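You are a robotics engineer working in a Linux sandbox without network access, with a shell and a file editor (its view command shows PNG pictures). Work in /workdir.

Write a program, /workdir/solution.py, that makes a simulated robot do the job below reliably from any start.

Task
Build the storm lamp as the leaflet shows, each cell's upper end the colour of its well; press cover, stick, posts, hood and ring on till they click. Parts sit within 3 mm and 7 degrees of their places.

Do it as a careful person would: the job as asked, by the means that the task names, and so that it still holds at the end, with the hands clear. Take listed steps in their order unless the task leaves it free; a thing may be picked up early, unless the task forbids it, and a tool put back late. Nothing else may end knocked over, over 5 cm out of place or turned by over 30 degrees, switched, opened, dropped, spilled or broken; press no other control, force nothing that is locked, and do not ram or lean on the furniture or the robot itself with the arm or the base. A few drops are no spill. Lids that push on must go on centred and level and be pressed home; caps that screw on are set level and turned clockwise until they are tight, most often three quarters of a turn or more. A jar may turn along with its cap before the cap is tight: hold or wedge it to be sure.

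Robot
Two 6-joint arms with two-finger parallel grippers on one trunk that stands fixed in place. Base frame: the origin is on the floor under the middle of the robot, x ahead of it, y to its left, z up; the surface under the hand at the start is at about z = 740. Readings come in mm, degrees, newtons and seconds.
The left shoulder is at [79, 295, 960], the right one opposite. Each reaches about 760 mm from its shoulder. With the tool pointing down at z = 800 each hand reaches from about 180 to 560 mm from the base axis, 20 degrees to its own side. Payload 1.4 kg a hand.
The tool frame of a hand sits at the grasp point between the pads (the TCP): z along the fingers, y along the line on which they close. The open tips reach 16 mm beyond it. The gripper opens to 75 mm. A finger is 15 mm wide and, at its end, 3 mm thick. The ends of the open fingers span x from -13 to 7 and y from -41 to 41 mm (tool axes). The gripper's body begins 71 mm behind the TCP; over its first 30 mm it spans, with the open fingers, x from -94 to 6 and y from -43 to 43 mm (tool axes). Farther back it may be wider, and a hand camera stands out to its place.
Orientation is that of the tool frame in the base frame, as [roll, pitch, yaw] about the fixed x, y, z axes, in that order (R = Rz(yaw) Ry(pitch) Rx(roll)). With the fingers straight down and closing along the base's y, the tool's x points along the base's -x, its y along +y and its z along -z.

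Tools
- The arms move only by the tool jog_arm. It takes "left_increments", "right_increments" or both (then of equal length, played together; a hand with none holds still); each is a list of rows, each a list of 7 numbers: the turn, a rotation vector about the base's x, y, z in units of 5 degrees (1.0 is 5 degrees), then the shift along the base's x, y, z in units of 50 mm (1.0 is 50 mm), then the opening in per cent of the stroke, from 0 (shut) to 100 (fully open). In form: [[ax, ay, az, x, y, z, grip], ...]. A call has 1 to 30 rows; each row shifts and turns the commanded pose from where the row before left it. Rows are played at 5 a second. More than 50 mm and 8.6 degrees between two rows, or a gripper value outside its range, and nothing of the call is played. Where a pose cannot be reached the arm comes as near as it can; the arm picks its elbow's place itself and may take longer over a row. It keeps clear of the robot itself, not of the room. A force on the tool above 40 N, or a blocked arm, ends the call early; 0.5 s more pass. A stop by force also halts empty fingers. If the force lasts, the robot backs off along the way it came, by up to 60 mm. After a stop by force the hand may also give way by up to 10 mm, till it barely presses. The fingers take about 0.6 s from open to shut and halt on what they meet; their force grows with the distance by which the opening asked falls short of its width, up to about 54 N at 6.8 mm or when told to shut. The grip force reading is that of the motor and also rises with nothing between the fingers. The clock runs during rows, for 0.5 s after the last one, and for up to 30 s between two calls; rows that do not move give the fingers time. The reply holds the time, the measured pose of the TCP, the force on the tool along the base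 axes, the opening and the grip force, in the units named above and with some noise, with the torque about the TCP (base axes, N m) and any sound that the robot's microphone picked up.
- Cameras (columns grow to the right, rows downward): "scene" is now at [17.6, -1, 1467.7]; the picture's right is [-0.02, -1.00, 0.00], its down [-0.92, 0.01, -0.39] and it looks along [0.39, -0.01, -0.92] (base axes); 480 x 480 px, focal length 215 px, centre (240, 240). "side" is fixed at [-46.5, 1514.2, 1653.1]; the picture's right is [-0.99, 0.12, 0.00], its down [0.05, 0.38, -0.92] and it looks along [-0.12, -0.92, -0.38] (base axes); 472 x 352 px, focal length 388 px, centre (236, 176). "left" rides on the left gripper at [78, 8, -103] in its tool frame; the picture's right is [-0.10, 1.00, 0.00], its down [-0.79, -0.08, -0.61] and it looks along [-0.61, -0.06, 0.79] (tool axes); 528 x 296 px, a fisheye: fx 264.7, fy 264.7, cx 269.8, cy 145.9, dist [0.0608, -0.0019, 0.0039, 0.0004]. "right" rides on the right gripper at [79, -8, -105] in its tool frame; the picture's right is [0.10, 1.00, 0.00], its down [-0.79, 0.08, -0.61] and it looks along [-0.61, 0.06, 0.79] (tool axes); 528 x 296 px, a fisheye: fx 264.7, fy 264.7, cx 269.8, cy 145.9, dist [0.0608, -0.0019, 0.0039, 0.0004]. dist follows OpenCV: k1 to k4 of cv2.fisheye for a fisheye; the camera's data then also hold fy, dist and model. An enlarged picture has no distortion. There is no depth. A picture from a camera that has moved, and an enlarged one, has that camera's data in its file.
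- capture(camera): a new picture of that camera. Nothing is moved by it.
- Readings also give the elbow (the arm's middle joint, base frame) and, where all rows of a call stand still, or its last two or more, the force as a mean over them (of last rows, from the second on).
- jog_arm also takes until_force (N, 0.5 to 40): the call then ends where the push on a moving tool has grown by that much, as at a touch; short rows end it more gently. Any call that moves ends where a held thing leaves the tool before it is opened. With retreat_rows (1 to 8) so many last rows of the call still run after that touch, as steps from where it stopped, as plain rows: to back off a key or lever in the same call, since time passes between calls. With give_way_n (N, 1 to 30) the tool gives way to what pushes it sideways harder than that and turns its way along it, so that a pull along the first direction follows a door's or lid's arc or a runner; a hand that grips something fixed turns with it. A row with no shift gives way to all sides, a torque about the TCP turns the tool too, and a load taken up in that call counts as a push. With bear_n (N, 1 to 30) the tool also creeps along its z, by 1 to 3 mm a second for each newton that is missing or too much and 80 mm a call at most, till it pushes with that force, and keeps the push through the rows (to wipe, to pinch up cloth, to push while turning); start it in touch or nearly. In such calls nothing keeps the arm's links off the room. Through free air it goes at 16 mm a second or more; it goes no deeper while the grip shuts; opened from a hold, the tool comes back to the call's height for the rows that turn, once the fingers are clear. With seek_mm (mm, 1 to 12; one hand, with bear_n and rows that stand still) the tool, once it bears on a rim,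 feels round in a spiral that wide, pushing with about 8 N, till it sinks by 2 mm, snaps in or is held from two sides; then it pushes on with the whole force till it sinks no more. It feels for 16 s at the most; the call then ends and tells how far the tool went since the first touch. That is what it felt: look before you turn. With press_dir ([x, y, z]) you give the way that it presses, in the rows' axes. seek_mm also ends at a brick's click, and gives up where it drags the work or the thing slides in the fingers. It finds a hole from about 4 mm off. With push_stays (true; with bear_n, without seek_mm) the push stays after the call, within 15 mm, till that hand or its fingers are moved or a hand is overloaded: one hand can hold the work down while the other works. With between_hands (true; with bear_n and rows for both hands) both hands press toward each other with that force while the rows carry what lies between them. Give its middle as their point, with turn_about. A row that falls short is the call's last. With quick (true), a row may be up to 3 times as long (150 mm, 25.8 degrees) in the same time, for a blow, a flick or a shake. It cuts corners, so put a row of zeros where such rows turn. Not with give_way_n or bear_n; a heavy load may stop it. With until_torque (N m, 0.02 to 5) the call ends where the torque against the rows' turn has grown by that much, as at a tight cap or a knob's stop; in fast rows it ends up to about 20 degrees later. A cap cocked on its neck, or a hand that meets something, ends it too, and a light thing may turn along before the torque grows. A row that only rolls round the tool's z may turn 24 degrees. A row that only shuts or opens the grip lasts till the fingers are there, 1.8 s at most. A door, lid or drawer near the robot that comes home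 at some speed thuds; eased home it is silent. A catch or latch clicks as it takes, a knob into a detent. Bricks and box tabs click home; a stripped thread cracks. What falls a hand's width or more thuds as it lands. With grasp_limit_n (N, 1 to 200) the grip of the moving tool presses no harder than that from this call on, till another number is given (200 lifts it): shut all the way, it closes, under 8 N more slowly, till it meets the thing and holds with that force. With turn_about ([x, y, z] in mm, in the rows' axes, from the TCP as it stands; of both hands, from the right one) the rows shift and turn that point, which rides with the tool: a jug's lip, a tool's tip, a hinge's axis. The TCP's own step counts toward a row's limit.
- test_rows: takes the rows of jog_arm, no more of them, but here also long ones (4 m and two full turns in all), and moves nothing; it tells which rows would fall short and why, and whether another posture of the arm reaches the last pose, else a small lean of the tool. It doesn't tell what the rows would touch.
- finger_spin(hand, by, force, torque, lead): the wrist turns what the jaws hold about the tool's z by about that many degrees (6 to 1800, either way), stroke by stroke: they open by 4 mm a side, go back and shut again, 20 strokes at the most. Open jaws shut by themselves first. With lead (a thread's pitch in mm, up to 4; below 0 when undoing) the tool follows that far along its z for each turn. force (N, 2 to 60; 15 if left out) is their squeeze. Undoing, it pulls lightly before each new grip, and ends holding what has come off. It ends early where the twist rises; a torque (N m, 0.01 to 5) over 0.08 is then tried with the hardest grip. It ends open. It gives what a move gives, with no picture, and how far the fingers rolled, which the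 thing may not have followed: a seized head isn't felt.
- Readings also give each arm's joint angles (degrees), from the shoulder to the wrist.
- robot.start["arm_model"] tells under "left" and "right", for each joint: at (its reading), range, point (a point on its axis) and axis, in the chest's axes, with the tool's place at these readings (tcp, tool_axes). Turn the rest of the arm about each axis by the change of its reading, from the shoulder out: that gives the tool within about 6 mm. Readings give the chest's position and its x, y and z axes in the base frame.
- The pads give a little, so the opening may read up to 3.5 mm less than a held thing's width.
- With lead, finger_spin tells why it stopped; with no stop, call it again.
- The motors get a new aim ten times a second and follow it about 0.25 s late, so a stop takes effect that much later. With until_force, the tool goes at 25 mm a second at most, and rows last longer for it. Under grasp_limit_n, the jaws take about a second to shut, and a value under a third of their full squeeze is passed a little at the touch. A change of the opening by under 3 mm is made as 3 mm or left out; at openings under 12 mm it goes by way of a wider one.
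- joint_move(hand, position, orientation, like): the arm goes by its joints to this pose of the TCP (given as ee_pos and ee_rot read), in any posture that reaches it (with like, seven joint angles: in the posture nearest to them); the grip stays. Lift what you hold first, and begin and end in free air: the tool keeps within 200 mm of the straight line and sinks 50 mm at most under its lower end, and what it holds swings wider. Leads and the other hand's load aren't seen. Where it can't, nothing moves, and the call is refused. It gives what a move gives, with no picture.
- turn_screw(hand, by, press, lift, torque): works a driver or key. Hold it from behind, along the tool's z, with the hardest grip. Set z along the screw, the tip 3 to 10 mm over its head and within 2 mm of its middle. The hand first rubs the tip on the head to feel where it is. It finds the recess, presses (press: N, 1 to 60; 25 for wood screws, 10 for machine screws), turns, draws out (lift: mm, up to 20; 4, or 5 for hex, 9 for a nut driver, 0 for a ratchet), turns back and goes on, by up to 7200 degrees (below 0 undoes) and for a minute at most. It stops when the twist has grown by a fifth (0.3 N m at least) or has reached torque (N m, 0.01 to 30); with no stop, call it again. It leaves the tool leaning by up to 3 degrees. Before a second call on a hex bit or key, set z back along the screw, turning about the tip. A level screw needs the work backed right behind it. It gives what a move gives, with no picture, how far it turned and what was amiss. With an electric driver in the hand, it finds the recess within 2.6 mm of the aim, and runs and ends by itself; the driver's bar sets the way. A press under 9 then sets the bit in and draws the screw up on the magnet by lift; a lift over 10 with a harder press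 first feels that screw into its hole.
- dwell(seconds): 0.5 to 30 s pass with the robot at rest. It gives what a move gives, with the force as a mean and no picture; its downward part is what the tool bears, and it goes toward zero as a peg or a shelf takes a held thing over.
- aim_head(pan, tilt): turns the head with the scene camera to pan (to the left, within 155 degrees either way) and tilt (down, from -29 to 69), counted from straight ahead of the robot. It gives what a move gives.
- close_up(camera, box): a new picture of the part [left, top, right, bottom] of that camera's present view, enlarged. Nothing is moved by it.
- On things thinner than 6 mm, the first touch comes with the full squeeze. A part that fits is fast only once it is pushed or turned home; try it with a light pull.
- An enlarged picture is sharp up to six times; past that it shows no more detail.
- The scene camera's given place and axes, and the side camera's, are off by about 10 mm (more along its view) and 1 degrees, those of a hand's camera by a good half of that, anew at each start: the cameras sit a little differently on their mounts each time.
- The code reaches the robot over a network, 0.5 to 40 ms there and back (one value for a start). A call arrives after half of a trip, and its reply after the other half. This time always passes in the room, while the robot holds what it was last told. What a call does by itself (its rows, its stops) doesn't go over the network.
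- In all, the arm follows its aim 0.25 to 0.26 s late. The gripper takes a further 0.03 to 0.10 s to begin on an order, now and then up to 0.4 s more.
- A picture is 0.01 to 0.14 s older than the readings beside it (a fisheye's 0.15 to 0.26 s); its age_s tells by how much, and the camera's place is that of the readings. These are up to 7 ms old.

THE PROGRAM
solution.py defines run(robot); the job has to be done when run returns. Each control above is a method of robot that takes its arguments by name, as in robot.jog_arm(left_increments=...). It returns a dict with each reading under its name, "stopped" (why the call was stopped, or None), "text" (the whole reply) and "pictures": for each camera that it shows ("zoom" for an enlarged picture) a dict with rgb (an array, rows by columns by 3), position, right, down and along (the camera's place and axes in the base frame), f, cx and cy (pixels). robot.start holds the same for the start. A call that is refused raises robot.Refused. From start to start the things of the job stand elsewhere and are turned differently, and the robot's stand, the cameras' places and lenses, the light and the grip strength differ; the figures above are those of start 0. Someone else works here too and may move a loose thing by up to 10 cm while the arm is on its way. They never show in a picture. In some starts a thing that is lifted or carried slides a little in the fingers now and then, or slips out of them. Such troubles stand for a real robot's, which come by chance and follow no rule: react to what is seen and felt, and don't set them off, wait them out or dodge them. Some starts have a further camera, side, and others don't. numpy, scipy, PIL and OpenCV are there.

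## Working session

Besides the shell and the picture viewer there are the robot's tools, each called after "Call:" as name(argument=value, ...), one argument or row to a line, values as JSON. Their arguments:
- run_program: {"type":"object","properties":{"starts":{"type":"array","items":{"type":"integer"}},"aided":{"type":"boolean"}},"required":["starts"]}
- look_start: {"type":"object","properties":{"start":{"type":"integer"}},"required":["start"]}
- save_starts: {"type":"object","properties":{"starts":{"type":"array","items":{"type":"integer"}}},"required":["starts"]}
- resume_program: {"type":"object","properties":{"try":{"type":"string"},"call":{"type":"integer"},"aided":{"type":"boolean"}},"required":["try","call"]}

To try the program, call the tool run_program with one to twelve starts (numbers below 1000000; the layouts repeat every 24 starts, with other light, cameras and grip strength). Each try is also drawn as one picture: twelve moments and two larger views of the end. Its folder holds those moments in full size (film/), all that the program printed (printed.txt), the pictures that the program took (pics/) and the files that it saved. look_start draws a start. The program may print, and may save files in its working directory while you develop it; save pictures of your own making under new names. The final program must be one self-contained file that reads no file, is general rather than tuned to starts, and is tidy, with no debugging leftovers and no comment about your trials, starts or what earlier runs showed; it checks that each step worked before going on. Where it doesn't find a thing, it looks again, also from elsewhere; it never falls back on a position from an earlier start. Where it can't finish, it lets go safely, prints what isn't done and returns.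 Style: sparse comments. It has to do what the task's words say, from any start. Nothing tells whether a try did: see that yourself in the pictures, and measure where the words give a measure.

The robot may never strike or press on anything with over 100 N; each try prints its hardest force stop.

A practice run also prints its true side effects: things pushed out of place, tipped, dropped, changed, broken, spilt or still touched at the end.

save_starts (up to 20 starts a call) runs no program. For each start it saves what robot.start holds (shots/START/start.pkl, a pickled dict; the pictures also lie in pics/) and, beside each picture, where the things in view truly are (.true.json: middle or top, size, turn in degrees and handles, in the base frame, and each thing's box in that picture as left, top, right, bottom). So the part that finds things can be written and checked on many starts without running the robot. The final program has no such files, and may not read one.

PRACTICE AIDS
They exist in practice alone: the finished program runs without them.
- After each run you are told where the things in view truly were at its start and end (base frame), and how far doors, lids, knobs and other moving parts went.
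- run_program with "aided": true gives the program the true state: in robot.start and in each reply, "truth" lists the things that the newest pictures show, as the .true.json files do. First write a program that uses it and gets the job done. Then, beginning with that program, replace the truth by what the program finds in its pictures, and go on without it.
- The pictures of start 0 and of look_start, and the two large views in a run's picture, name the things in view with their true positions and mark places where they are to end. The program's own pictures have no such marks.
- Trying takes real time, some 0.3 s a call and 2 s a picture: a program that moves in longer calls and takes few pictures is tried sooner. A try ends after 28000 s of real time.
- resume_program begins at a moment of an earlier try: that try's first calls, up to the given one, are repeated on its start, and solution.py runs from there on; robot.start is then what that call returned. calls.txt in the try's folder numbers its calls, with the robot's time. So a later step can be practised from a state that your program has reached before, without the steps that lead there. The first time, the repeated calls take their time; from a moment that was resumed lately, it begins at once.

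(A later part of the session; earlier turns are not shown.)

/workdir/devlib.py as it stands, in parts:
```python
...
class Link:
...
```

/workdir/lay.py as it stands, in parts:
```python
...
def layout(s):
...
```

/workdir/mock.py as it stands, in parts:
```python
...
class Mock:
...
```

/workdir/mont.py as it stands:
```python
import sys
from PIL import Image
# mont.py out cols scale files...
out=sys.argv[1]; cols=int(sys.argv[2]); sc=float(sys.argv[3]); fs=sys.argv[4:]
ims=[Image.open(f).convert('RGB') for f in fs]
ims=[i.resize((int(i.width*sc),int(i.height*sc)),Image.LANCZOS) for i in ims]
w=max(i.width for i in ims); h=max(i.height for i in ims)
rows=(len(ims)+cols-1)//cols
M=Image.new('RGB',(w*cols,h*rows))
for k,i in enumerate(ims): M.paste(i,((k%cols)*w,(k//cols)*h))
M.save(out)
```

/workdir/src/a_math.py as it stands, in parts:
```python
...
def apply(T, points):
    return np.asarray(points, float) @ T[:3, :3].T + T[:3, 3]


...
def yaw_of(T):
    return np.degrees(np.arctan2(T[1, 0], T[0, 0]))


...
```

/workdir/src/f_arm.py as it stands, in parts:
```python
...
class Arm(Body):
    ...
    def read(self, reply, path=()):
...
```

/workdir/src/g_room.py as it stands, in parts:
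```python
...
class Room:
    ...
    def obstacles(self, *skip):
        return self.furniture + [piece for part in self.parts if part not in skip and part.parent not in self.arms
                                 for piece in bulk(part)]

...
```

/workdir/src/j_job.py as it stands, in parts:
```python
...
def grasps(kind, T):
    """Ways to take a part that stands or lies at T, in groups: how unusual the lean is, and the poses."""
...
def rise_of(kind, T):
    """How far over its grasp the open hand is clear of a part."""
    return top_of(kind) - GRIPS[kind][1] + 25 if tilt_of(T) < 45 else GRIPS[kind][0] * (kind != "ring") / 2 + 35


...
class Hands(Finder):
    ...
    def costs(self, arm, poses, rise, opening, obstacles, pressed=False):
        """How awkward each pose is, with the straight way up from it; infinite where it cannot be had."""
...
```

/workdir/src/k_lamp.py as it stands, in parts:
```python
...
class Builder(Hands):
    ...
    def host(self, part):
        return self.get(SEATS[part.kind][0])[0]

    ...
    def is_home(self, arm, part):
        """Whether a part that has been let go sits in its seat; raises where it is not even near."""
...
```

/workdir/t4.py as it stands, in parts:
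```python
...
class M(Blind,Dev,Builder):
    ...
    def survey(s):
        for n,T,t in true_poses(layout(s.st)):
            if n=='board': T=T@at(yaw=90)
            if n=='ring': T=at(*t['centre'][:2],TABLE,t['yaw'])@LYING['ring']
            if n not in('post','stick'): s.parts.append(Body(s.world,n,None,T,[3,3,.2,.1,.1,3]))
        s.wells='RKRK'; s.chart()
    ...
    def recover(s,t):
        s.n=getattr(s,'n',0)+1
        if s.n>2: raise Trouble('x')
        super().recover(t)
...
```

```bash
cd /workdir && cat src/k_lamp.py; cat devlib.py mock.py t4.py lib.py ed.py
```

```text
# ---------------------------------------------------------------- the lamp

class Builder(Hands):
    """Putting the parts in and pressing them home."""

    def host(self, part):
        return self.get(SEATS[part.kind][0])[0]

    def lamp(self):
        """The lamp's root, then what is built onto it and is not shut in."""
        built = [self.root]
        for part in built:
            built += [one for one in self.parts if one.parent is part and one.kind != "base"]
        return built

    def seat(self, part):
        return self.host(part).place() @ part.seat

    def off(self, part):
        return gap(self.seat(part), part.place())

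    def watch(self, arm, part):
        """See a part and the lamp together, from the working hand and from the other one."""
        host, lamp, seen = self.host(part), [one for one in self.lamp() if one is not part], np.zeros(2)
        self.root.loosen([0.3, 0.3, 0.05, 0.05, 0.05, 0.3])
        if part is arm.load:
            part.loosen([0.3, 0.15, 0.3, 0.2, 0.5, 0.3], in_fingers(part))
        for eye in [arm] + self.helpers:
            ends = np.array([apply(part.place(), part.shape.middle), apply(host.place(), top_of(host.kind) * 0.7 * UP)])
            scores = [score or 0 for score in self.look(eye, ends.mean(0), 55 + norm(ends[0] - ends[1]) / 2, *lamp, part)]
            seen = np.maximum(seen, [max(scores[:-1]), scores[-1]])
        self.say("  off", self.off(part), arm.force)
        return seen > 0.18

    def aim(self, arm, height, x=0, y=0):
        """The tool's pose that holds its part this high over the seat."""
        return self.seat(arm.load) @ at(x, y, height) @ inv(arm.load.T)

    def line_up(self, arm, height, rough=1, aside=(0, 0)):
        part = arm.load
        slack = rough * np.array([0.6, 0.6, 1.6, 0.9, 0.9, 0.8 if part.kind in ("cover", "hood") else 2])
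        for _ in range(4):
            lamp_seen, part_seen = self.watch(arm, part)
            if not lamp_seen:
                raise Astray(self.root)
            if not part_seen:
                self.check_hold(arm)
            if arm.trim(self.aim(arm, height, *aside), part.T[:3, 3], slack) == 0 or rough > 1:
                break

    def touched(self, arm, part):
        """Look again after a contact that may have shifted the lamp or the part; its height over the seat."""
        self.root.loosen([0.7, 0.7, 0, 0, 0, 0.7])
        part.loosen([0.5, 0.1, 1, 0.3, 1, 0.3], in_fingers(part) if part is arm.load else at())
        self.watch(arm, part)
        return self.off(part)[2]

    def sink(self, arm, height):
        """Lower the part to a height, and work it to and fro where it sticks."""
        part = arm.load
        arm.move(self.aim(arm, height - 1), 2, learn=False)
        if self.touched(arm, part) < height + 1.8:
            return True
        self.say("stuck at", height)
        turns = np.radians(np.arange(0, 721, 60))
        path = [self.aim(arm, height - 1, r * np.cos(a), r * np.sin(a)) for a, r in zip(turns, 1.5 * np.sin(turns / 4))]
        arm.drive(arm.posture(np.array(path)), push=(-3 * UP, part.T[:3, 3]))
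        arm.relax()
        return self.touched(arm, part) < height + 1.8

    def press(self, arm, part, G, point, most):
        """Press down, harder and harder, till it snaps or the tool at G on the part has sunk past the seat."""
        snaps = arm.snaps
        for force in range(6, most + 1, 6):
            height = gap(self.seat(part), arm.place() @ inv(G))[2]
            if arm.snaps > snaps or height < -5:
                break
            here = arm.posture(self.seat(part) @ at(z=height - 1) @ G)
            text = arm.drive([here] * 3, push=(-force * UP, point))
            self.say("press", force, gap(self.seat(part), arm.place() @ inv(G)), arm.force, text)
        arm.relax()

    def call_helper(self, arm, part, later):
        """Have the other hand's camera look at the seat from the side."""
        host, mouth = self.host(part), SEATS[part.kind][2]
        marks = [apply(self.seat(part), [0, 0, mouth + z]) for z in (0, 20, 40)]
        marks += [apply(host.place(), [x, y, top_of(host.kind) * 0.7]) for x, y in WELLS * np.array(1.7)]
        if part.kind == "hood":
            marks += [apply(self.seat(part), [x, 0, -10]) for x in (-POST_X, POST_X)]
        across = self.seat(part)[:3, 3] - arm.camera.place()[:3, 3]
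        self.helpers = [self.other(arm)] * self.view(self.other(arm), marks, 200, across, [arm.posture(later)])

    def put_in(self, arm):
        part, kind = arm.load, arm.load.kind
        mouth, rest, high = SEATS[kind][2:]
        self.travel(arm, arm.posture(self.aim(arm, high)), arm.posture(self.aim(arm, 0)))
        self.check_hold(arm)
        self.call_helper(arm, part, self.aim(arm, 0))
        self.root.loosen([1, 1, 0, 0, 0, 1])
        self.line_up(arm, high, 2)
        if high - mouth > 60:
            arm.move(self.aim(arm, mouth + 32), 4)
            self.line_up(arm, mouth + 32, 1.5)
        snaps = arm.snaps
        for aside in (0, 0), (0, 0), (1, 0), (-1, 0), (0, 1), (0, -1):
            arm.move(self.aim(arm, mouth + 4), 4)
            self.line_up(arm, mouth + 4, aside=aside)
            if all(self.sink(arm, h) for h in np.linspace(max(rest, mouth - 7), rest, int((mouth - rest) / 9) + 1)):
                break
        else:
            raise Trouble("the %s does not go in" % kind)
        if kind in CLICKS and (arm.snaps == snaps or self.off(part)[2] > 1.5):
            self.press(arm, part, inv(part.T), part.T[:3, 3], 36)
            self.touched(arm, part)
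        part.clicked = arm.snaps > snaps
        self.release(arm, self.host(part))

    def push_home(self, part):
        """Press on the top of a part with the fingertips."""
        kind, options = part.kind, []
        opening = 15 if kind in ("cover", "hood") else 3
        for arm, lean in itertools.product(self.arms, LEANS):
            axes = [hand_axes(yaw, lean) for yaw in ((0, 180) if kind == "ring" else YAWS)]
            tip = TIPS.mean(0) + [np.clip(lean / 2, -4, 4), 0, 0]
            group = [pose(R, (top_of(kind) + 1) * UP - R @ tip) for R in axes]
            cost = self.costs(arm, self.seat(part) @ np.array(group), 35, opening, self.obstacles(part), True)
            options.append((cost.min() + (lean / 15) ** 2, arm, group[cost.argmin()], tip))
        cost, arm, G, tip = min(options, key=lambda option: option[0])
        if cost == np.inf:
            raise Trouble("the top of the %s is out of reach" % kind)
        arm.opening = opening
        self.travel(arm, arm.posture(lifted(part.place() @ G, 25)), arm.posture(part.place() @ G))
        self.call_helper(arm, part, part.place() @ G)
        for height in (25, 5):
            arm.move(lifted(part.place() @ G, height), 4)
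            if not self.watch(arm, part).all():
                raise Astray(part)
            arm.trim(lifted(part.place() @ G, height), tip, [0.7, 0.7, 2, 2, 2, 3], 3)
        snaps = arm.snaps
        arm.move(lifted(part.place() @ G, -2), 2, learn=False)
        self.press(arm, part, G, tip, 42 if kind in CLICKS else 12)
        part.clicked = arm.snaps > snaps or part.pushed
        part.pushed = True
        self.back_off(arm, 25)
        return arm

    def is_home(self, arm, part):
        """Whether a part that has been let go sits in its seat; raises where it is not even near."""
        self.root.loosen([1, 1, 0, 0, 0, 1])
        part.loosen([0.3, 0.3, 3, 1, 1, 1])
        if not self.watch(arm, part).all():
            part.loosen([2, 2, 6, 4, 4, 4])
            points = [apply(self.seat(part), [0, 0, z]) for z in (SEATS[part.kind][2], top_of(part.kind))]
            if not any(min(self.sense(pic, one) or 0 for one in (self.host(part), part)) > 0.18
                       for pic in self.close_looks(points, 60)):
                raise Astray(part)
        off = self.off(part)
        self.say("left at", off, part.clicked)
        if norm(off[:2]) > 3 or norm(off[3:5]) > 6 or part.kind in KEYED and abs(off[5]) > 5:
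            part.attach(None)
            return False
        return off[2] < 2.2 and (part.clicked or part.kind not in CLICKS)

    def choose(self, part, T, seats):
        targets = [self.host(part).place() @ seat for seat in seats]
        return self.plan(part, T, targets, SEATS[part.kind][4], part.kind in CLICKS)

    def relay(self, part, seats, direct):
        """Set a part down elsewhere if it goes in more easily from there."""
        if part.kind in ("post", "stick") and tilt_of(part.place()) < 45:
            return False
        sites = self.sites(part, 60 if tilt_of(part.place()) > 45 else 20)
        ways = sorted(((self.choose(part, site, seats)[0], site) for site in sites), key=lambda way: way[0])
        best = direct - 8, None
        for second, site in ways[:15]:
            targets = [site] if part.kind in KEYED or tilt_of(site) > 45 else [site @ at(yaw=yaw) for yaw in YAWS]
            first, arm, G, which = self.plan(part, part.place(), targets, 36) if second < best[0] else (np.inf,) * 4
            if first / 2 + second < best[0]:
                best = first / 2 + second, (arm, G, targets[which])
        self.say("relay", part.kind, direct, best[0], best[1] and best[1][2][:3, 3])
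        if best[1]:
            arm, G, site = best[1]
            self.pick(arm, part, G)
            self.set_down(arm, site)
        return best[1] is not None

    def bring(self, part, seats):
        if part.kind not in KEYED:
            seats = [seat @ at(yaw=yaw) for seat in seats for yaw in YAWS]
        cost, arm, G, which = self.choose(part, part.place(), seats)
        if cost > 18 and self.relay(part, seats, cost):
            cost, arm, G, which = self.choose(part, part.place(), seats)
        self.say("plan", part.kind, cost, arm and arm.side, arm and np.degrees(np.arccos(-G[2, 2])))
        if arm is None:
            raise Trouble("the %s cannot be brought to its place" % part.kind)
        part.seat, part.clicked, part.pushed = seats[which], False, False
        self.pick(arm, part, G)
        self.put_in(arm)
        return arm

    def find_lamp(self):
        """Look for the lamp by its topmost broad part, and move all of it there."""
        top = [part for part in self.lamp() if part.kind in ("base", "cover", "hood")][-1]
        if len(self.lamp()) == 1 and top.kind == "base":
            return self.find(top)
        T, lamp = top.place(), self.lamp() + self.get("base")
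        for spot, pic in self.explore([T[:2, 3] + d for d in ((0, 0), (60, 60), (-60, -60), (60, -60), (-60, 60))]):
            others = self.scenery(pic.arm.camera, *lamp)
            for merit, _, S in self.sightings(pic, spot, top.kind, at(z=T[2, 3] - TABLE), others):
                if merit > 0.24:
                    spin = wrap(yaw_of(S) - yaw_of(T), 180)
                    self.stand(self.root, at(*S[:2, 3], 0, spin) @ at(*-T[:2, 3]) @ self.root.place(), 6)
                    if (self.sense(pic, top) or 0) > 0.24:
                        return
        raise Trouble("the lamp is lost")

    def recover(self, trouble):
        """Free the hands, then find what has gone astray."""
        astray = [trouble.part] if isinstance(trouble, Astray) else []
        for arm in self.arms:
            if arm.load is None and arm.opening == 0:
                arm.grip(arm.width + 20)
            try:
                if arm.place()[2, 3] < TABLE + 260:
                    self.back_off(arm, 45)
                if arm.load is not None:
                    self.put_back(arm)
            except Astray as more:
                astray.append(more.part)
                self.back_off(arm, 45)
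        for part in dict.fromkeys(astray):
            self.find_lamp() if part is self.root else self.find(part)

    def put_back(self, arm):
        """Set the held part down where it came from, or on any free place."""
        part = arm.load
        for T in [part.origin] + self.sites(part, 10):
            try:
                return self.set_down(arm, T)
            except Astray:
                raise
            except Trouble as trouble:
                self.say("put back:", str(trouble))

    def fit(self, part, *seats):
        """Bring a part to one of its seats and make sure that it is home."""
        trouble = None
        for attempt in range(8):
            self.whim = 0.01 + 0.7 * attempt
            try:
                if trouble:
                    trouble, last = None, trouble
                    self.recover(last)
                held = next((arm for arm in self.arms if arm.load is part), None)
                if held:
                    self.put_in(held)
                arm = held or (self.bring(part, seats) if part.parent is None else self.push_home(part))
                if self.is_home(arm, part):
                    return
            except Trouble as new:
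                self.say("TROUBLE", str(new))
                trouble = new
        raise Trouble("the %s is not fitted (%s)" % (part.kind, trouble or "it does not go home"))

    def steps(self):
        """The leaflet's order: each part with the seats that it may take."""
        cells = {kind: self.get(kind) for kind in CELLS}
        wells = sorted(zip(WELLS, self.wells), key=lambda well: well[1] == "R")
        steps = [(cells[CELLS[colour == "K"]].pop(), [(x, y, 0)]) for (x, y), colour in wells]
        steps += [(self.get(kind)[0], [(0, 0, 0)]) for kind in ("cover", "stick", "reflector", "globe")]
        steps += [(post, [(x, 0, 0)]) for post, x in zip(self.get("post"), (POST_X, -POST_X))]
        steps += [(self.get(kind)[0], [(0, 0, 0), (0, 0, 180)]) for kind in ("hood", "ring")]
        return [(part, [at(x, y, SEATS[part.kind][1], yaw) for x, y, yaw in seats]) for part, seats in steps]

    def build(self):
        if self.todo is None:
            self.survey()
            self.todo = self.steps()
        while self.todo:
            part, seats = self.todo[0]
            self.mark("s%d" % (12 - len(self.todo)))
            self.fit(part, *seats)
            if part.kind == "cover":
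                part.attach(None)
                self.root.attach(part)
                self.root = part
            self.todo.pop(0)
        self.mark("s12")
        for arm in self.arms:
            self.park(arm)
# development harness: logging, overlays, truth, checkpoints
from lib import *
class Link:
    def __init__(s,robot,n=0): s.r=robot; s.start=robot.start; s.n=n; s.truth={}; s.Refused=robot.Refused; s.keep(robot.start)
    def keep(s,r):
        if r.get('truth'): s.last=true_poses(r['truth'])
    def __getattr__(s,k):
        if k.startswith('_') or k in('r','last'): raise AttributeError(k)
        def f(**kw):
            s.n+=1; r=getattr(s.r,k)(**kw); s.keep(r)
            if k=='test_rows' and 'every row' not in r['text']: print('   ',s.n,'TEST',r['text'][:600],file=LOG)
            return r
        return f
    def __getstate__(s): return {'n':s.n}
LOG=open('log.txt','a',buffering=1)
def fmt(w):
    if isinstance(w,str) and '\n' in w: return ' | '.join(l[:110] for l in w.split('\n') if not l.startswith(('left','right','chest','head','time','stops so')) or 'reach' in l)
    return '%.2f'%w if isinstance(w,float) else str(np.round(w,1)) if isinstance(w,np.ndarray) else str(w)
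KEEP=True
class Dev:
    def say(s,*w): print(s.robot.n,*map(fmt,w),file=LOG)
    def note(s,pic,body,shape,T,sight):
        print('   ',s.robot.n,pic.arm.side[0],body.kind,'score %.2f n %d sur %.0f'%(sight.score,sight.count,sight.surprise),gap(T,sight.T).round(1),file=LOG)
        os.makedirs('ov',exist_ok=True)
        pic.im=draw(pic,[(shape,sight.T)],1,s.scenery(pic.arm.camera,body),getattr(pic,'im',None),9,(255,0,255) if sight.score>.2 else (0,0,255))
        Image.fromarray(pic.im).save('ov/%04d.jpg'%s.robot.n,quality=88)
        if KEEP:
            os.makedirs('fits',exist_ok=True); c=pic.arm.camera
            pic.fits={**getattr(pic,'fits',{}),(body.kind,body.cols.start):(T,sight.T,sight.score)}
            data=dict(png=cv2.imencode('.png',pic.rgb)[1],f=pic.f,dist=pic.dist,cx=pic.centre[0]+.5,cy=pic.centre[1]+.5,right=pic.read[:3,0],down=pic.read[:3,1],along=pic.read[:3,2],position=pic.read[:3,3])
            pickle.dump(dict(data=data,side=pic.arm.side,fits=pic.fits,parts={(p.kind,p.cols.start):p.place(c) for p in s.parts},hands=[(round(a.width),a.place(c)) for a in s.arms],cam=c.place()),open('fits/%04d.pkl'%s.robot.n,'wb'))
    def mark(s,name):
        pickle.dump(s,open('ck_%s_%d.pkl'%(name,s.robot.n),'wb')); s.say('=====',name,'t=%.0f'%time.process_time())
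    def versus(s,*parts):
        for p in parts:
            c=[T for n,T,_ in getattr(s.robot,'last',[]) if n==p.kind]
            if c:
                T=min(c,key=lambda T:norm(T[:3,3]-p.place()[:3,3])); s.say('TRUE',p.kind,T[:3,3],yaw_of(T),'est-true',p.place()[:3,3]-T[:3,3])
def resume(robot,file):
    J=pickle.load(open('/workdir/runs/'+file,'rb')); J.robot.__init__(robot,J.robot.n)
    for p in J.parts: p.shape=SHAPES[p.kind] if p.kind!='base' else p.shape
    return J
# kinematic stand-in for the robot: planning tests without pictures
from devlib import *
class Mock:
    Refused=RuntimeError
    def __init__(s,start,job=None):
        s.start=pickle.load(open('/workdir/shots/%d/start.pkl'%start,'rb')); s.job=job; s.n=0; s.t=0; s.cmd={}; s.w={'left':75,'right':75}
        s.chain={k:Chain(s.start,k) for k in s.w}; s.want=None
        for k in s.w: s.cmd[k]=pose(Rotation.from_euler('xyz',s.start[k+'_ee_rot'],degrees=True).as_matrix(),s.start[k+'_ee_pos'])
    def dwell(s,**k): return s.jog_arm()
    def capture(s,camera): return s.start
    def test_rows(s,**k): s.n+=1; return {'text':'every row is in reach'}
    def jog_arm(s,**kw):
        s.n+=1; r={'text':'snap','stopped':None}
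        for k in s.w:
            rows=kw.get(k+'_increments',[]); s.t+=len(rows)*.2
            for row in rows:
                T=s.cmd[k]; s.cmd[k]=pose(turn(np.array(row[:3])*5)@T[:3,:3],T[:3,3]+np.array(row[3:6])*50)
                s.w[k]=row[6]*.75 if row[6] else s.want
            c=s.chain[k]; q=c.angles(inv(c.shoulder)@s.cmd[k]); T=s.cmd[k]
            j=np.zeros(7); j[JOINTS]=q*c.signs+SQUARE
            r.update({k+'_ee_pos':T[:3,3],k+'_ee_rot':Rotation.from_matrix(T[:3,:3]).as_euler('xyz',degrees=True),k+'_width':s.w[k],k+'_contact_force':[0,0,0],k+'_joint angles':j})
        return r

class Blind:
    def picture(s,*a): pass
    def check_neighbours(s,*a): pass
    def look(s,arm,point,radius,*bodies,least=0): return [.5]*len(bodies)
    def mark(s,name): s.say('=====',name,'t=%.0f'%time.process_time())
    def pick(s,arm,part,G): s.robot.r.want=GRIPS[part.kind][0]; return super().pick(arm,part,G)
    def view(s,arm,*a,**k):
        r=super().view(arm,*a,**k)
        if not r: s.say('NO VIEW',arm.side)
        return r
Arm.lag=lambda s,q,way:0*np.asarray(q)
from mock import *
from lay import layout
class M(Blind,Dev,Builder):
    def say(s,*w):
        if w[0]=='plan': s.out.append('|%s %.0f%s%.0f'%(w[1][:3],w[2],(w[3] or '-')[0],w[4] or 0))
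        if w[0]=='NO VIEW': s.out.append('NV')
        if w[0]=='relay': s.out.append('|RELAY %.0f>%.0f%s'%(w[2],w[3],'' if w[4] is not None else ' none'))
        if w[0]=='TROUBLE': s.out.append('['+w[1][:28]+']')
    def survey(s):
        for n,T,t in true_poses(layout(s.st)):
            if n=='board': T=T@at(yaw=90)
            if n=='ring': T=at(*t['centre'][:2],TABLE,t['yaw'])@LYING['ring']
            if n not in('post','stick'): s.parts.append(Body(s.world,n,None,T,[3,3,.2,.1,.1,3]))
        s.wells='RKRK'; s.chart()
    def fit(s,part,*seats):
        try: super().fit(part,*seats)
        except Trouble as e:
            for a in s.arms: a.load=None
            part.put(s.host(part),seats[0],[.3]*6)
    def recover(s,t):
        s.n=getattr(s,'n',0)+1
        if s.n>2: raise Trouble('x')
        super().recover(t)
if __name__=='__main__':
  for st in map(int,sys.argv[1:]):
    t=time.time(); j=M(Link(Mock(st))); j.st=st; j.out=[]; j.build()
    print(st,j.root.place()[:2,3].round(),' '.join(j.out),'%.0fs'%(time.time()-t),flush=True)
import glob,pickle,sys,time,os
_src=''.join(open(f).read() for f in sorted(glob.glob('/workdir/src/*.py')))
open('/tmp/_lamp_%d.py'%os.getuid(),'w').write(_src)
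exec(compile(_src,'/tmp/_lamp_%d.py'%os.getuid(),'exec'))
from PIL import Image
np.set_printoptions(precision=2,suppress=True,linewidth=160)
def draw(pic,items,z=2,others=(),im=None,spacing=7,colour=None):
    if im is None: im=cv2.resize(pic.rgb,None,fx=z,fy=z,interpolation=cv2.INTER_CUBIC)
    for k,(M,T) in enumerate(items):
        e=Edges(pic,M,T,[o for o in list(items)+list(others) if o[1] is not T],spacing)
        for u in (e.u+.5)*z-.5: cv2.circle(im,tuple(np.round(u*16).astype(int)),int(10+5*z),colour or [(255,0,255),(0,255,255),(255,80,0),(0,0,255)][k%4],-1,cv2.LINE_AA,4)
    return im
def save(ims,name='pics/a.png',cols=3):
    h=max(i.shape[0] for i in ims);w=max(i.shape[1] for i in ims)
    M=np.zeros((h*((len(ims)+cols-1)//cols),w*min(cols,len(ims)),3),np.uint8)
    for k,i in enumerate(ims): M[k//cols*h:k//cols*h+i.shape[0],k%cols*w:k%cols*w+i.shape[1]]=i
    Image.fromarray(M).save('/workdir/'+name)
def bundle(build,par,free,views,Ls=(3,2.5,2,1.5,1.2,1,1,1),pw=None):
    par=dict(par); Ts=[v[1] for v in views]; N=len(free)+6*len(views)
    for L in Ls:
        Js=[];Os=[];Ws=[]; M=build(par); Ms=[(build({**par,k:par[k]+1e-3}),build({**par,k:par[k]-1e-3})) for k in free]
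        for i,v in enumerate(views):
            pic=v[0]; T=Ts[i]; e=Edges(pic,M,T,v[2] if len(v)>2 else (),4); eye=inv(T)[:3,3]
            J=np.zeros((len(e.u),N)); J[:,len(free)+6*i:][:,:6]=e.rates()
            from scipy.spatial import cKDTree
            for j,Mk in enumerate(Ms):
                for sg,M2 in zip((1,-1),Mk):
                    P2=M2.outline(eye,4*e.mm)[0]; d,ix=cKDTree(P2).query(e.P)
                    col=((pic.pixel(apply(T,P2[ix]))-e.u)*e.n).sum(1)*1e3*sg
                    J[d<.01,j]=col[d<.01]
            o,w=e.steps(int(3*L+2),4); Js.append(J);Os.append(o);Ws.append(w)
        J=np.vstack(Js);o=np.vstack(Os);w=np.vstack(Ws);d=np.zeros(N)
        for _ in range(8):
            pull=w*np.exp(-.5*((o-(J@d)[:,None])/L)**2); aim=o[np.arange(len(o)),pull.argmax(1)]; W=pull.max(1)
            d=np.linalg.solve(J.T@(W[:,None]*J)+np.diag(np.r_[np.full(len(free),3.),np.tile(pw or [.3]*6,len(views))]),J.T@(W*aim))
        for j,k in enumerate(free): par[k]+=d[j]
        Ts=[nudge(T,d[len(free)+6*i:][:6]) for i,T in enumerate(Ts)]
    return par,Ts,W.mean()
NAMES={'lamp base':'base','cell cover':'cover','lamp hood':'hood','light stick':'stick','reflector':'reflector','clear globe':'globe','guard post':'post','carrying ring':'ring','lamp parts board':'board'}
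def true_poses(truth):
    out=[]
    for t in (truth['things'] if isinstance(truth,dict) else truth):
        n=NAMES.get(t['name'])
        if t['name']=='lamp cell': n='red cell' if t['tilt']<90 else 'black cell'
        if not n: continue
        T=at(*t['centre'],t['yaw'])
        if n=='ring': T=T@pose(turn([t['tilt'],0,0]))
        T=T@at(y=1 if n=='base' else 0,z=-t['size'][2]/2)
        out.append((n,T,t))
    return out
def load_fit(f):
    d=pickle.load(open(f,'rb')); d['pic']=Picture({**d['data'],'rgb':cv2.imdecode(d['data']['png'],1)}); return d
def sub(f,a,b,n=1):
    f='/workdir/src/'+f if '/' not in f else f
    s=open(f).read(); assert s.count(a)==n,(f,a,s.count(a)); open(f,'w').write(s.replace(a,b))
def cut(f,a,b,new):
    f='/workdir/src/'+f
    s=open(f).read(); i=s.index(a); j=s.index(b,i) if b else len(s); open(f,'w').write(s[:i]+new+s[j:])
```

View /workdir/start0/pics/000_scene.png

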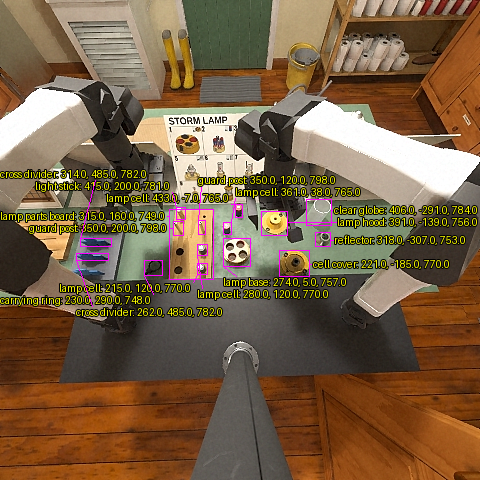

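```bash
cd /workdir && cat lay.py && python - <<'E'
from ed import *
s=open('t4.py').read()
s=s.replace("    def recover(s,t):","    def is_home(s,arm,part):\n        part.put(s.host(part),part.seat,[.3]*6); return True\n    def recover(s,t):")
open('t4.py','w').write(s)
E
(OMP_NUM_THREADS=1 python t4.py 0 1 2 3 4 5 6 7 8 9 10 11 > /tmp/a.txt 2>&1 &
OMP_NUM_THREADS=1 python t4.py 12 13 14 15 16 17 18 19 20 21 22 23 > /tmp/b.txt 2>&1; wait); cat /tmp/a.txt /tmp/b.txt | cut -c1-330
```

```text
from lib import *
import json
def layout(s):
    T={}
    for f in glob.glob(f'/workdir/shots/{s}/pics/*.true.json'):
        for t in json.load(open(f))['things']: T[t['name'],tuple(t['centre'])]=t
    L=list(T.values())
    if not any('parts board' in t['name'] for t in L):
        a,b=sorted([np.array(t['centre']) for t in L if t['name']=='guard post'],key=lambda c:c[1]); yaw=np.degrees(np.arctan2(*(b-a)[1::-1]))-90
        L.append(dict(name='lamp parts board',centre=[*apply(at(*(a+b)[:2]/2,0,yaw),[-35,0,0])[:2],749],size=[140,260,18],yaw=yaw-90,tilt=0))
    return L
if __name__=='__main__':
    ims=[]; k=.37
    for s in range(24):
        im=np.full((215,395,3),255,np.uint8); f=lambda x,y:(int(197-y*k),int(215-(x-120)*k))
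        for sg in(1,-1): cv2.circle(im,f(60,sg*300),int(450*k),(200,200,255),1)
        for t in layout(s):
            c=t['centre']; n=t['name']
            if n in NAMES and 'board' not in n and 'ring' not in n or n=='lamp cell':
                cv2.circle(im,f(*c[:2]),int(t['size'][0]/2*k),{'lamp base':(255,0,0),'cell cover':(220,160,0),'lamp hood':(160,160,0),'lamp cell':(0,0,255)}.get(n,(90,90,90)),-1 if n=='lamp base' else 2)
            else:
                P=apply(at(*c,t['yaw']),np.array([[1,1,0],[1,-1,0],[-1,-1,0],[-1,1,0]])*np.array(t['size'])[[0,2 if 'ring' in n else 1,1]]/2)
                cv2.polylines(im,[np.array([f(*p[:2]) for p in P])],True,(0,150,0) if 'leaflet' in n else (0,0,0))
        cv2.putText(im,str(s),(5,205),0,.6,(0,0,0)); cv2.line(im,f(300,0),f(400,0),(255,0,255)); im[0]=0; im[:,0]=0; ims.append(im)
    save(ims,cols=4)
0 [273.   5.] |bla 0r10 |bla 1l10 |red 2r20 |red 0l10 |cov 6l10 |sti 7l20 |ref 1r10 |glo 6r30 |pos 1r20 |pos 0l10 |hoo 0r10 |RELAY inf>18 |rin 16l63 11s
1 [303.  -6.] |bla 0r10 |bla 0r0 |red 0l10 |red 1r10 |cov 1r10 |sti 7l10 |RELAY inf>inf none |ref inf-0 [the reflector cannot be brou] |RELAY inf>inf none |ref inf-0 [the reflector cannot be brou] |RELAY inf>inf none |ref inf-0 [the reflector cannot be brou] [x] [x] [x] [x] [x] |glo 3r10 |pos 0l10 |pos 2l20 |hoo 3r0 |RELAY inf>i
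2 [290.   2.] |bla 0r10 |bla 1r0 |red 1l10 |red 2l10 |cov 2l10 |sti 7l20 |ref 1r0 |glo 5r20 |pos 1l10 |pos 2l20 |hoo 0r10 |RELAY inf>inf none |rin inf-0 [the ring cannot be brought t] |RELAY inf>inf none |rin inf-0 [the ring cannot be brought t] |RELAY inf>inf none |rin inf-0 [the ring cannot be brought t] [x] [x] [x] [x] [x] 18
3 [ 277. -161.] |bla 0r10 |bla 0r10 |red 1l20 |red 1l10 |cov 0r10 |sti 6r40 |ref 0r10 |glo 2r30 |pos 2r10 |pos 2r20 |hoo 0r10 |RELAY inf>inf none |rin inf-0 [the ring cannot be brought t] |RELAY inf>inf none |rin inf-0 [the ring cannot be brought t] |RELAY inf>inf none |rin inf-0 [the ring cannot be brought t] [x] [x] [x] [x] [x
4 [299.  -9.] |bla 0r10 |bla 0l0 |red 1r10 |red 0l0 |cov 5l10 |sti 6r40 |ref 1r10 |glo 4r30 |pos 1r20 |pos 0l10 |hoo 1r10 |RELAY inf>inf none |rin inf-0 [the ring cannot be brought t] |RELAY inf>inf none |rin inf-0 [the ring cannot be brought t] |RELAY inf>inf none |rin inf-0 [the ring cannot be brought t] [x] [x] [x] [x] [x] 25
5 [502. -60.] |bla 0r20 |bla 0r10 |red 4l40 |red 1r20 |cov 1r20 |sti 6l30 |ref 1r20 |glo 6r40 |pos 4r30 |pos 7l40 |hoo 4r20 |RELAY inf>inf none |rin inf-0 [the ring cannot be brought t] |RELAY inf>inf none |rin inf-0 [the ring cannot be brought t] |RELAY inf>inf none |rin inf-0 [the ring cannot be brought t] [x] [x] [x] [x] [x] 
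6 [ 390. -110.] |bla 0r10 |bla 0r10 |red 1r10 |red 2r10 |cov 0r10 |sti 6r40 |ref 1r20 |glo 0r20 |pos 2r20 |pos 1r20 |hoo 1r20 |RELAY inf>inf none |rin inf-0 [the ring cannot be brought t] |RELAY inf>inf none |rin inf-0 [the ring cannot be brought t] |RELAY inf>inf none |rin inf-0 [the ring cannot be brought t] [x] [x] [x] [x] [x
7 [428. -65.] |bla 0r10 |bla 0r10 |red 1r10 |RELAY inf>inf none |red inf-0 [the red cell cannot be broug] |RELAY inf>inf none |red inf-0 [the red cell cannot be broug] |RELAY inf>inf none |red inf-0 [the red cell cannot be broug] [x] [x] [x] [x] [x] |cov 0r10 |sti 3r30 |ref 1r10 |glo 0r20 |pos 2r20 |pos 3l20 |hoo 1r10 |RELAY inf
8 [349. -56.] |bla 0r10 |bla 0r10 |red 4l30 |red 2l10 |cov 0r10 |sti 4l30 |ref 0r10 |glo 0r20 |pos 1l20 |pos 1l20 |hoo 0r10 |RELAY inf>inf none |rin inf-0 [the ring cannot be brought t] |RELAY inf>inf none |rin inf-0 [the ring cannot be brought t] |RELAY inf>inf none |rin inf-0 [the ring cannot be brought t] [x] [x] [x] [x] [x] 
9 [311.  -8.] |bla 0r10 |bla 5r30 |RELAY inf>inf none |red inf-0 [the red cell cannot be broug] |RELAY inf>inf none |red inf-0 [the red cell cannot be broug] |RELAY inf>inf none |red inf-0 [the red cell cannot be broug] [x] [x] [x] [x] [x] |red 2l10 |cov 1r10 |sti 1l0 |RELAY inf>inf none |ref inf-0 [the reflector cannot be brou]
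10 [422. -94.] |bla 0r10 |bla 0r10 |red 1r20 |red 2l20 |cov 1r10 |sti 4l30 |ref 3r30 |glo 0r20 |pos 2r10 |pos 2l20 |hoo 1r10 |rin 13l78 19s
11 [359. -52.] |bla 0r10 |bla 0l10 |red 0l10 |red 2l10 |cov 0r10 |sti 3l30 |ref 7r30 |glo 0r10 |pos 1l20 |pos 2l20 |hoo 0r10 |RELAY inf>inf none |rin inf-0 [the ring cannot be brought t] |RELAY inf>inf none |rin inf-0 [the ring cannot be brought t] |RELAY inf>inf none |rin inf-0 [the ring cannot be brought t] [x] [x] [x] [x] [x]
12 [435. -48.] |bla 0r10 |bla 0r10 |red 0r10 |red 1l10 |cov 0r10 |sti 8l40 |ref 1r10 |glo 9r30 |pos 3r20 |pos 2l20 |hoo 1r10 |RELAY inf>inf none |rin inf-0 [the ring cannot be brought t] |RELAY inf>inf none |rin inf-0 [the ring cannot be brought t] |RELAY inf>inf none |rin inf-0 [the ring cannot be brought t] [x] [x] [x] [x] [x]
13 [403. -92.] |bla 0r10 |bla 0r10 |red 2l30 |red 3l30 |cov 0r10 |sti 3l30 |ref 0r10 |glo 0r20 |pos 2r20 |pos 2l20 |hoo 1r10 |RELAY inf>9 |rin 7l63 21s
14 [490. -60.] |bla 0r20 |bla 0r10 |red 1r20 |red 1r10 |cov 1r20 |sti 4l30 |ref 1r20 |glo 2r30 |pos 4r30 |pos 7l30 |hoo 4r30 |RELAY inf>inf none |rin inf-0 [the ring cannot be brought t] |RELAY inf>inf none |rin inf-0 [the ring cannot be brought t] |RELAY inf>inf none |rin inf-0 [the ring cannot be brought t] [x] [x] [x] [x] [x]
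15 [368. -66.] |bla 0r10 |bla 0r10 |red 0l20 |red 2l10 |cov 0r10 |sti 3l20 |ref 7r30 |glo 0r10 |pos 2r20 |pos 2l20 |hoo 0r10 |RELAY inf>inf none |rin inf-0 [the ring cannot be brought t] |RELAY inf>inf none |rin inf-0 [the ring cannot be brought t] |RELAY inf>inf none |rin inf-0 [the ring cannot be brought t] [x] [x] [x] [x] [x]
16 [ 384. -112.] |bla 0r10 |bla 0r10 |red 4r40 |red 2l20 |cov 1r10 |sti 6r40 |ref 1r0 |glo 5r40 |pos 2r20 |pos 2r20 |hoo 2r0 |RELAY inf>inf none |rin inf-0 [the ring cannot be brought t] |RELAY inf>inf none |rin inf-0 [the ring cannot be brought t] |RELAY inf>inf none |rin inf-0 [the ring cannot be brought t] [x] [x] [x] [x] [x]
17 [543. -42.] |bla 1r30 |bla 1r30 |red 5r50 |red 2l30 |cov 5r30 |sti 8l40 |ref 2r30 |glo 3r40 |pos 8r40 |pos 6l30 |hoo 5r30 |RELAY inf>inf none |rin inf-0 [the ring cannot be brought t] |RELAY inf>inf none |rin inf-0 [the ring cannot be brought t] |RELAY inf>inf none |rin inf-0 [the ring cannot be brought t] [x] [x] [x] [x] [x]
18 [292.  17.] |bla 0r10 |bla 1l10 |RELAY inf>inf none |red inf-0 [the red cell cannot be broug] |RELAY inf>inf none |red inf-0 [the red cell cannot be broug] |RELAY inf>inf none |red inf-0 [the red cell cannot be broug] [x] [x] [x] [x] [x] |red 2l10 |cov 2r10 |sti 4l10 |ref 1r10 |RELAY inf>inf none |glo inf-0 [the globe cannot 
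19 [449. -57.] |bla 0r10 |bla 0r10 |red 3l20 |red 2r20 |cov 2r10 |sti 7l40 |ref 0r10 |glo 10r30 |pos 2r20 |pos 6r40 |hoo 2r20 |RELAY inf>inf none |rin inf-0 [the ring cannot be brought t] |RELAY inf>inf none |rin inf-0 [the ring cannot be brought t] |RELAY inf>inf none |rin inf-0 [the ring cannot be brought t] [x] [x] [x] [x] [x
20 [414. -40.] |bla 0r10 |bla 0r10 |RELAY inf>inf none |red inf-0 [the red cell cannot be broug] |RELAY inf>inf none |red inf-0 [the red cell cannot be broug] |RELAY inf>inf none |red inf-0 [the red cell cannot be broug] [x] [x] [x] [x] [x] |red 1r10 |cov 0r10 |sti 3l30 |ref 0r10 |glo 11r30 |pos 2r20 |pos 2l20 |hoo 0r10 |RELAY i
21 [319.  -6.] |bla 0r10 |bla 1l10 |red 3l10 |red 1l20 |cov 2r10 |sti 7l20 |ref 2r20 |glo 5r20 |pos 1r20 |pos 0l10 |hoo 0r10 |RELAY inf>inf none |rin inf-0 [the ring cannot be brought t] |RELAY inf>inf none |rin inf-0 [the ring cannot be brought t] |RELAY inf>inf none |rin inf-0 [the ring cannot be brought t] [x] [x] [x] [x] [x]
22 [377.   7.] |bla 0r10 |bla 1l10 |red 2l10 |red 3l10 |cov 4r0 |sti 8l20 |ref 0r10 |glo 1r20 |pos 1r20 |pos 1l20 |hoo 0r10 |RELAY inf>inf none |rin inf-0 [the ring cannot be brought t] |RELAY inf>inf none |rin inf-0 [the ring cannot be brought t] |RELAY inf>inf none |rin inf-0 [the ring cannot be brought t] [x] [x] [x] [x] [x] 
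23 [535. -53.] |bla 0r20 |bla 0r20 |red 2r30 |red 2l30 |cov 4r20 |sti 8l40 |ref 2r30 |glo 3r40 |pos 7r40 |pos 6l30 |hoo 5r30 |RELAY inf>inf none |rin inf-0 [the ring cannot be brought t] |RELAY inf>inf none |rin inf-0 [the ring cannot be brought t] |RELAY inf>inf none |rin inf-0 [the ring cannot be brought t] [x] [x] [x] [x] [x]
```

```bash
cd /workdir
cat > t6.py <<'E'
from t4 import *
for st in range(24):
    j=M(Link(Mock(st))); j.st=st; j.out=[]; j.survey()
    r,=j.get('ring'); m=apply(r.T,r.shape.middle)
    line='%d base %s %.0f ring %s dir %.0f far %.0f'%(st,j.root.T[:2,3].round(),yaw_of(j.root.T),m[:2].round(),np.degrees(np.arctan2(r.T[1,2],r.T[0,2])),j.area[:,0].max())
    for p in j.parts:
        if p.kind in('board','ring','base'): continue
        best=min((u+j.costs(a,p.T@np.array(g),rise_of(p.kind,p.T),min(STROKE,GRIPS[p.kind][0]+22),j.obstacles(p))).min() for a in j.arms for u,g in grasps(p.kind,p.T))
        if best>6: line+=' | %s %s %.0f'%(p.kind,p.T[:2,3].round(),best)
    print(line)
print(j.arms[0].chain.low,j.arms[0].chain.high,j.arms[1].chain.low,j.arms[1].chain.high)
E
OMP_NUM_THREADS=1 python t6.py
```

```text
0 base [273.   5.] 101 ring [230. 290.] dir -39 far 441
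1 base [303.  -6.] -102 ring [375. 320.] dir 137 far 446 | reflector [ 416. -373.] inf
2 base [290.   2.] 1 ring [396.  43.] dir -176 far 449
3 base [ 277. -161.] -75 ring [246. 188.] dir -126 far 490
4 base [299.  -9.] 87 ring [357. 265.] dir -145 far 451
5 base [502. -60.] -87 ring [416. 250.] dir -143 far 609 | globe [ 586. -309.] 6
6 base [ 390. -110.] -90 ring [325. 188.] dir 126 far 490
7 base [428. -65.] -92 ring [360. 246.] dir 77 far 485 | red cell [469. 272.] inf
8 base [349. -56.] 176 ring [474.  16.] dir 173 far 500
9 base [311.  -8.] -96 ring [405.  41.] dir -61 far 444 | red cell [408. 319.] inf | reflector [ 416. -347.] inf | globe [ 420. -250.] 7
10 base [422. -94.] -74 ring [468. 189.] dir -122 far 500
11 base [359. -52.] -96 ring [469. -13.] dir 13 far 503 | reflector [ 455. -347.] 6
12 base [435. -48.] -59 ring [263. -57.] dir 39 far 502 | globe [ 478. -296.] 7
13 base [403. -92.] -70 ring [ 527. -107.] dir -63 far 559
14 base [490. -60.] -90 ring [582. -48.] dir -2 far 613
15 base [368. -66.] -84 ring [ 469. -100.] dir 156 far 496
16 base [ 384. -112.] -87 ring [286. -53.] dir 139 far 490
17 base [543. -42.] -12 ring [562. 210.] dir -172 far 590
18 base [292.  17.] -12 ring [409. -11.] dir 32 far 447 | red cell [436. 275.] inf | globe [ 424. -331.] inf
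19 base [449. -57.] 83 ring [487. 295.] dir 168 far 534 | globe [ 505. -350.] inf
20 base [414. -40.] -70 ring [375. 243.] dir 42 far 504 | red cell [496. 205.] inf | globe [ 476. -385.] inf
21 base [319.  -6.] 104 ring [375. 267.] dir 154 far 440
22 base [377.   7.] 110 ring [361. 313.] dir -173 far 440
23 base [535. -53.] -18 ring [470. 243.] dir -62 far 602
[-173.  -88.  -88. -178.  -88. -118.] [148. 118.  85.  -2.  88. 118.] [-148.  -88.  -88. -178.  -88. -118.] [173. 118.  85.  -2.  88. 118.]
```

```bash
cd /workdir && cat > t7.py <<'E'
from t4 import *
for st in map(int,sys.argv[1:]):
    j=M(Link(Mock(st))); j.st=st; j.out=[]; j.survey()
    print('==',st,'area',j.area.min(0).round(),j.area.max(0).round(),'board',j.get('board')[0].T[:2,3].round())
    for t in layout(st):
        if t['name'] not in NAMES and t['name']!='lamp cell' and abs(t['centre'][1])<700: print('  ',t['name'],t['centre'],t['size'],t['yaw'],t.get('tilt'))
E
OMP_NUM_THREADS=1 python t7.py 1 7 9 20 | cut -c1-140; python mont.py pics/a.png 2 1.2 shots/{1,7,9,20}/pics/000_scene.png
```

```text
== 1 area [ 177. -394.] [446. 355.] board [321. 139.]
   storm lamp leaflet [574.0, 2.0, 873.0] [420.0, 193.0, 265.0] -90.0 0
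   cross divider [262.0, 485.0, 782.0] [81.0, 4.0, 72.0] -90.0 0
== 7 area [ 209. -376.] [485. 280.] board [335.  92.]
   storm lamp leaflet [624.0, -48.0, 873.0] [420.0, 193.0, 265.0] -90.0 0
   cross divider [260.0, 435.0, 782.0] [81.0, 4.0, 72.0] -90.0 0
== 9 area [ 157. -367.] [444. 327.] board [283. 157.]
   storm lamp leaflet [574.0, 2.0, 873.0] [420.0, 193.0, 265.0] -90.0 0
   cross divider [314.0, 485.0, 782.0] [81.0, 4.0, 72.0] -90.0 0
== 20 area [ 240. -408.] [504. 278.] board [365. 110.]
   cross divider [260.0, 435.0, 782.0] [81.0, 4.0, 72.0] -90.0 0
   cross divider [312.0, 435.0, 782.0] [81.0, 4.0, 72.0] -90.0 0
   cross divider [364.0, 435.0, 782.0] [81.0, 4.0, 72.0] -90.0 0
```

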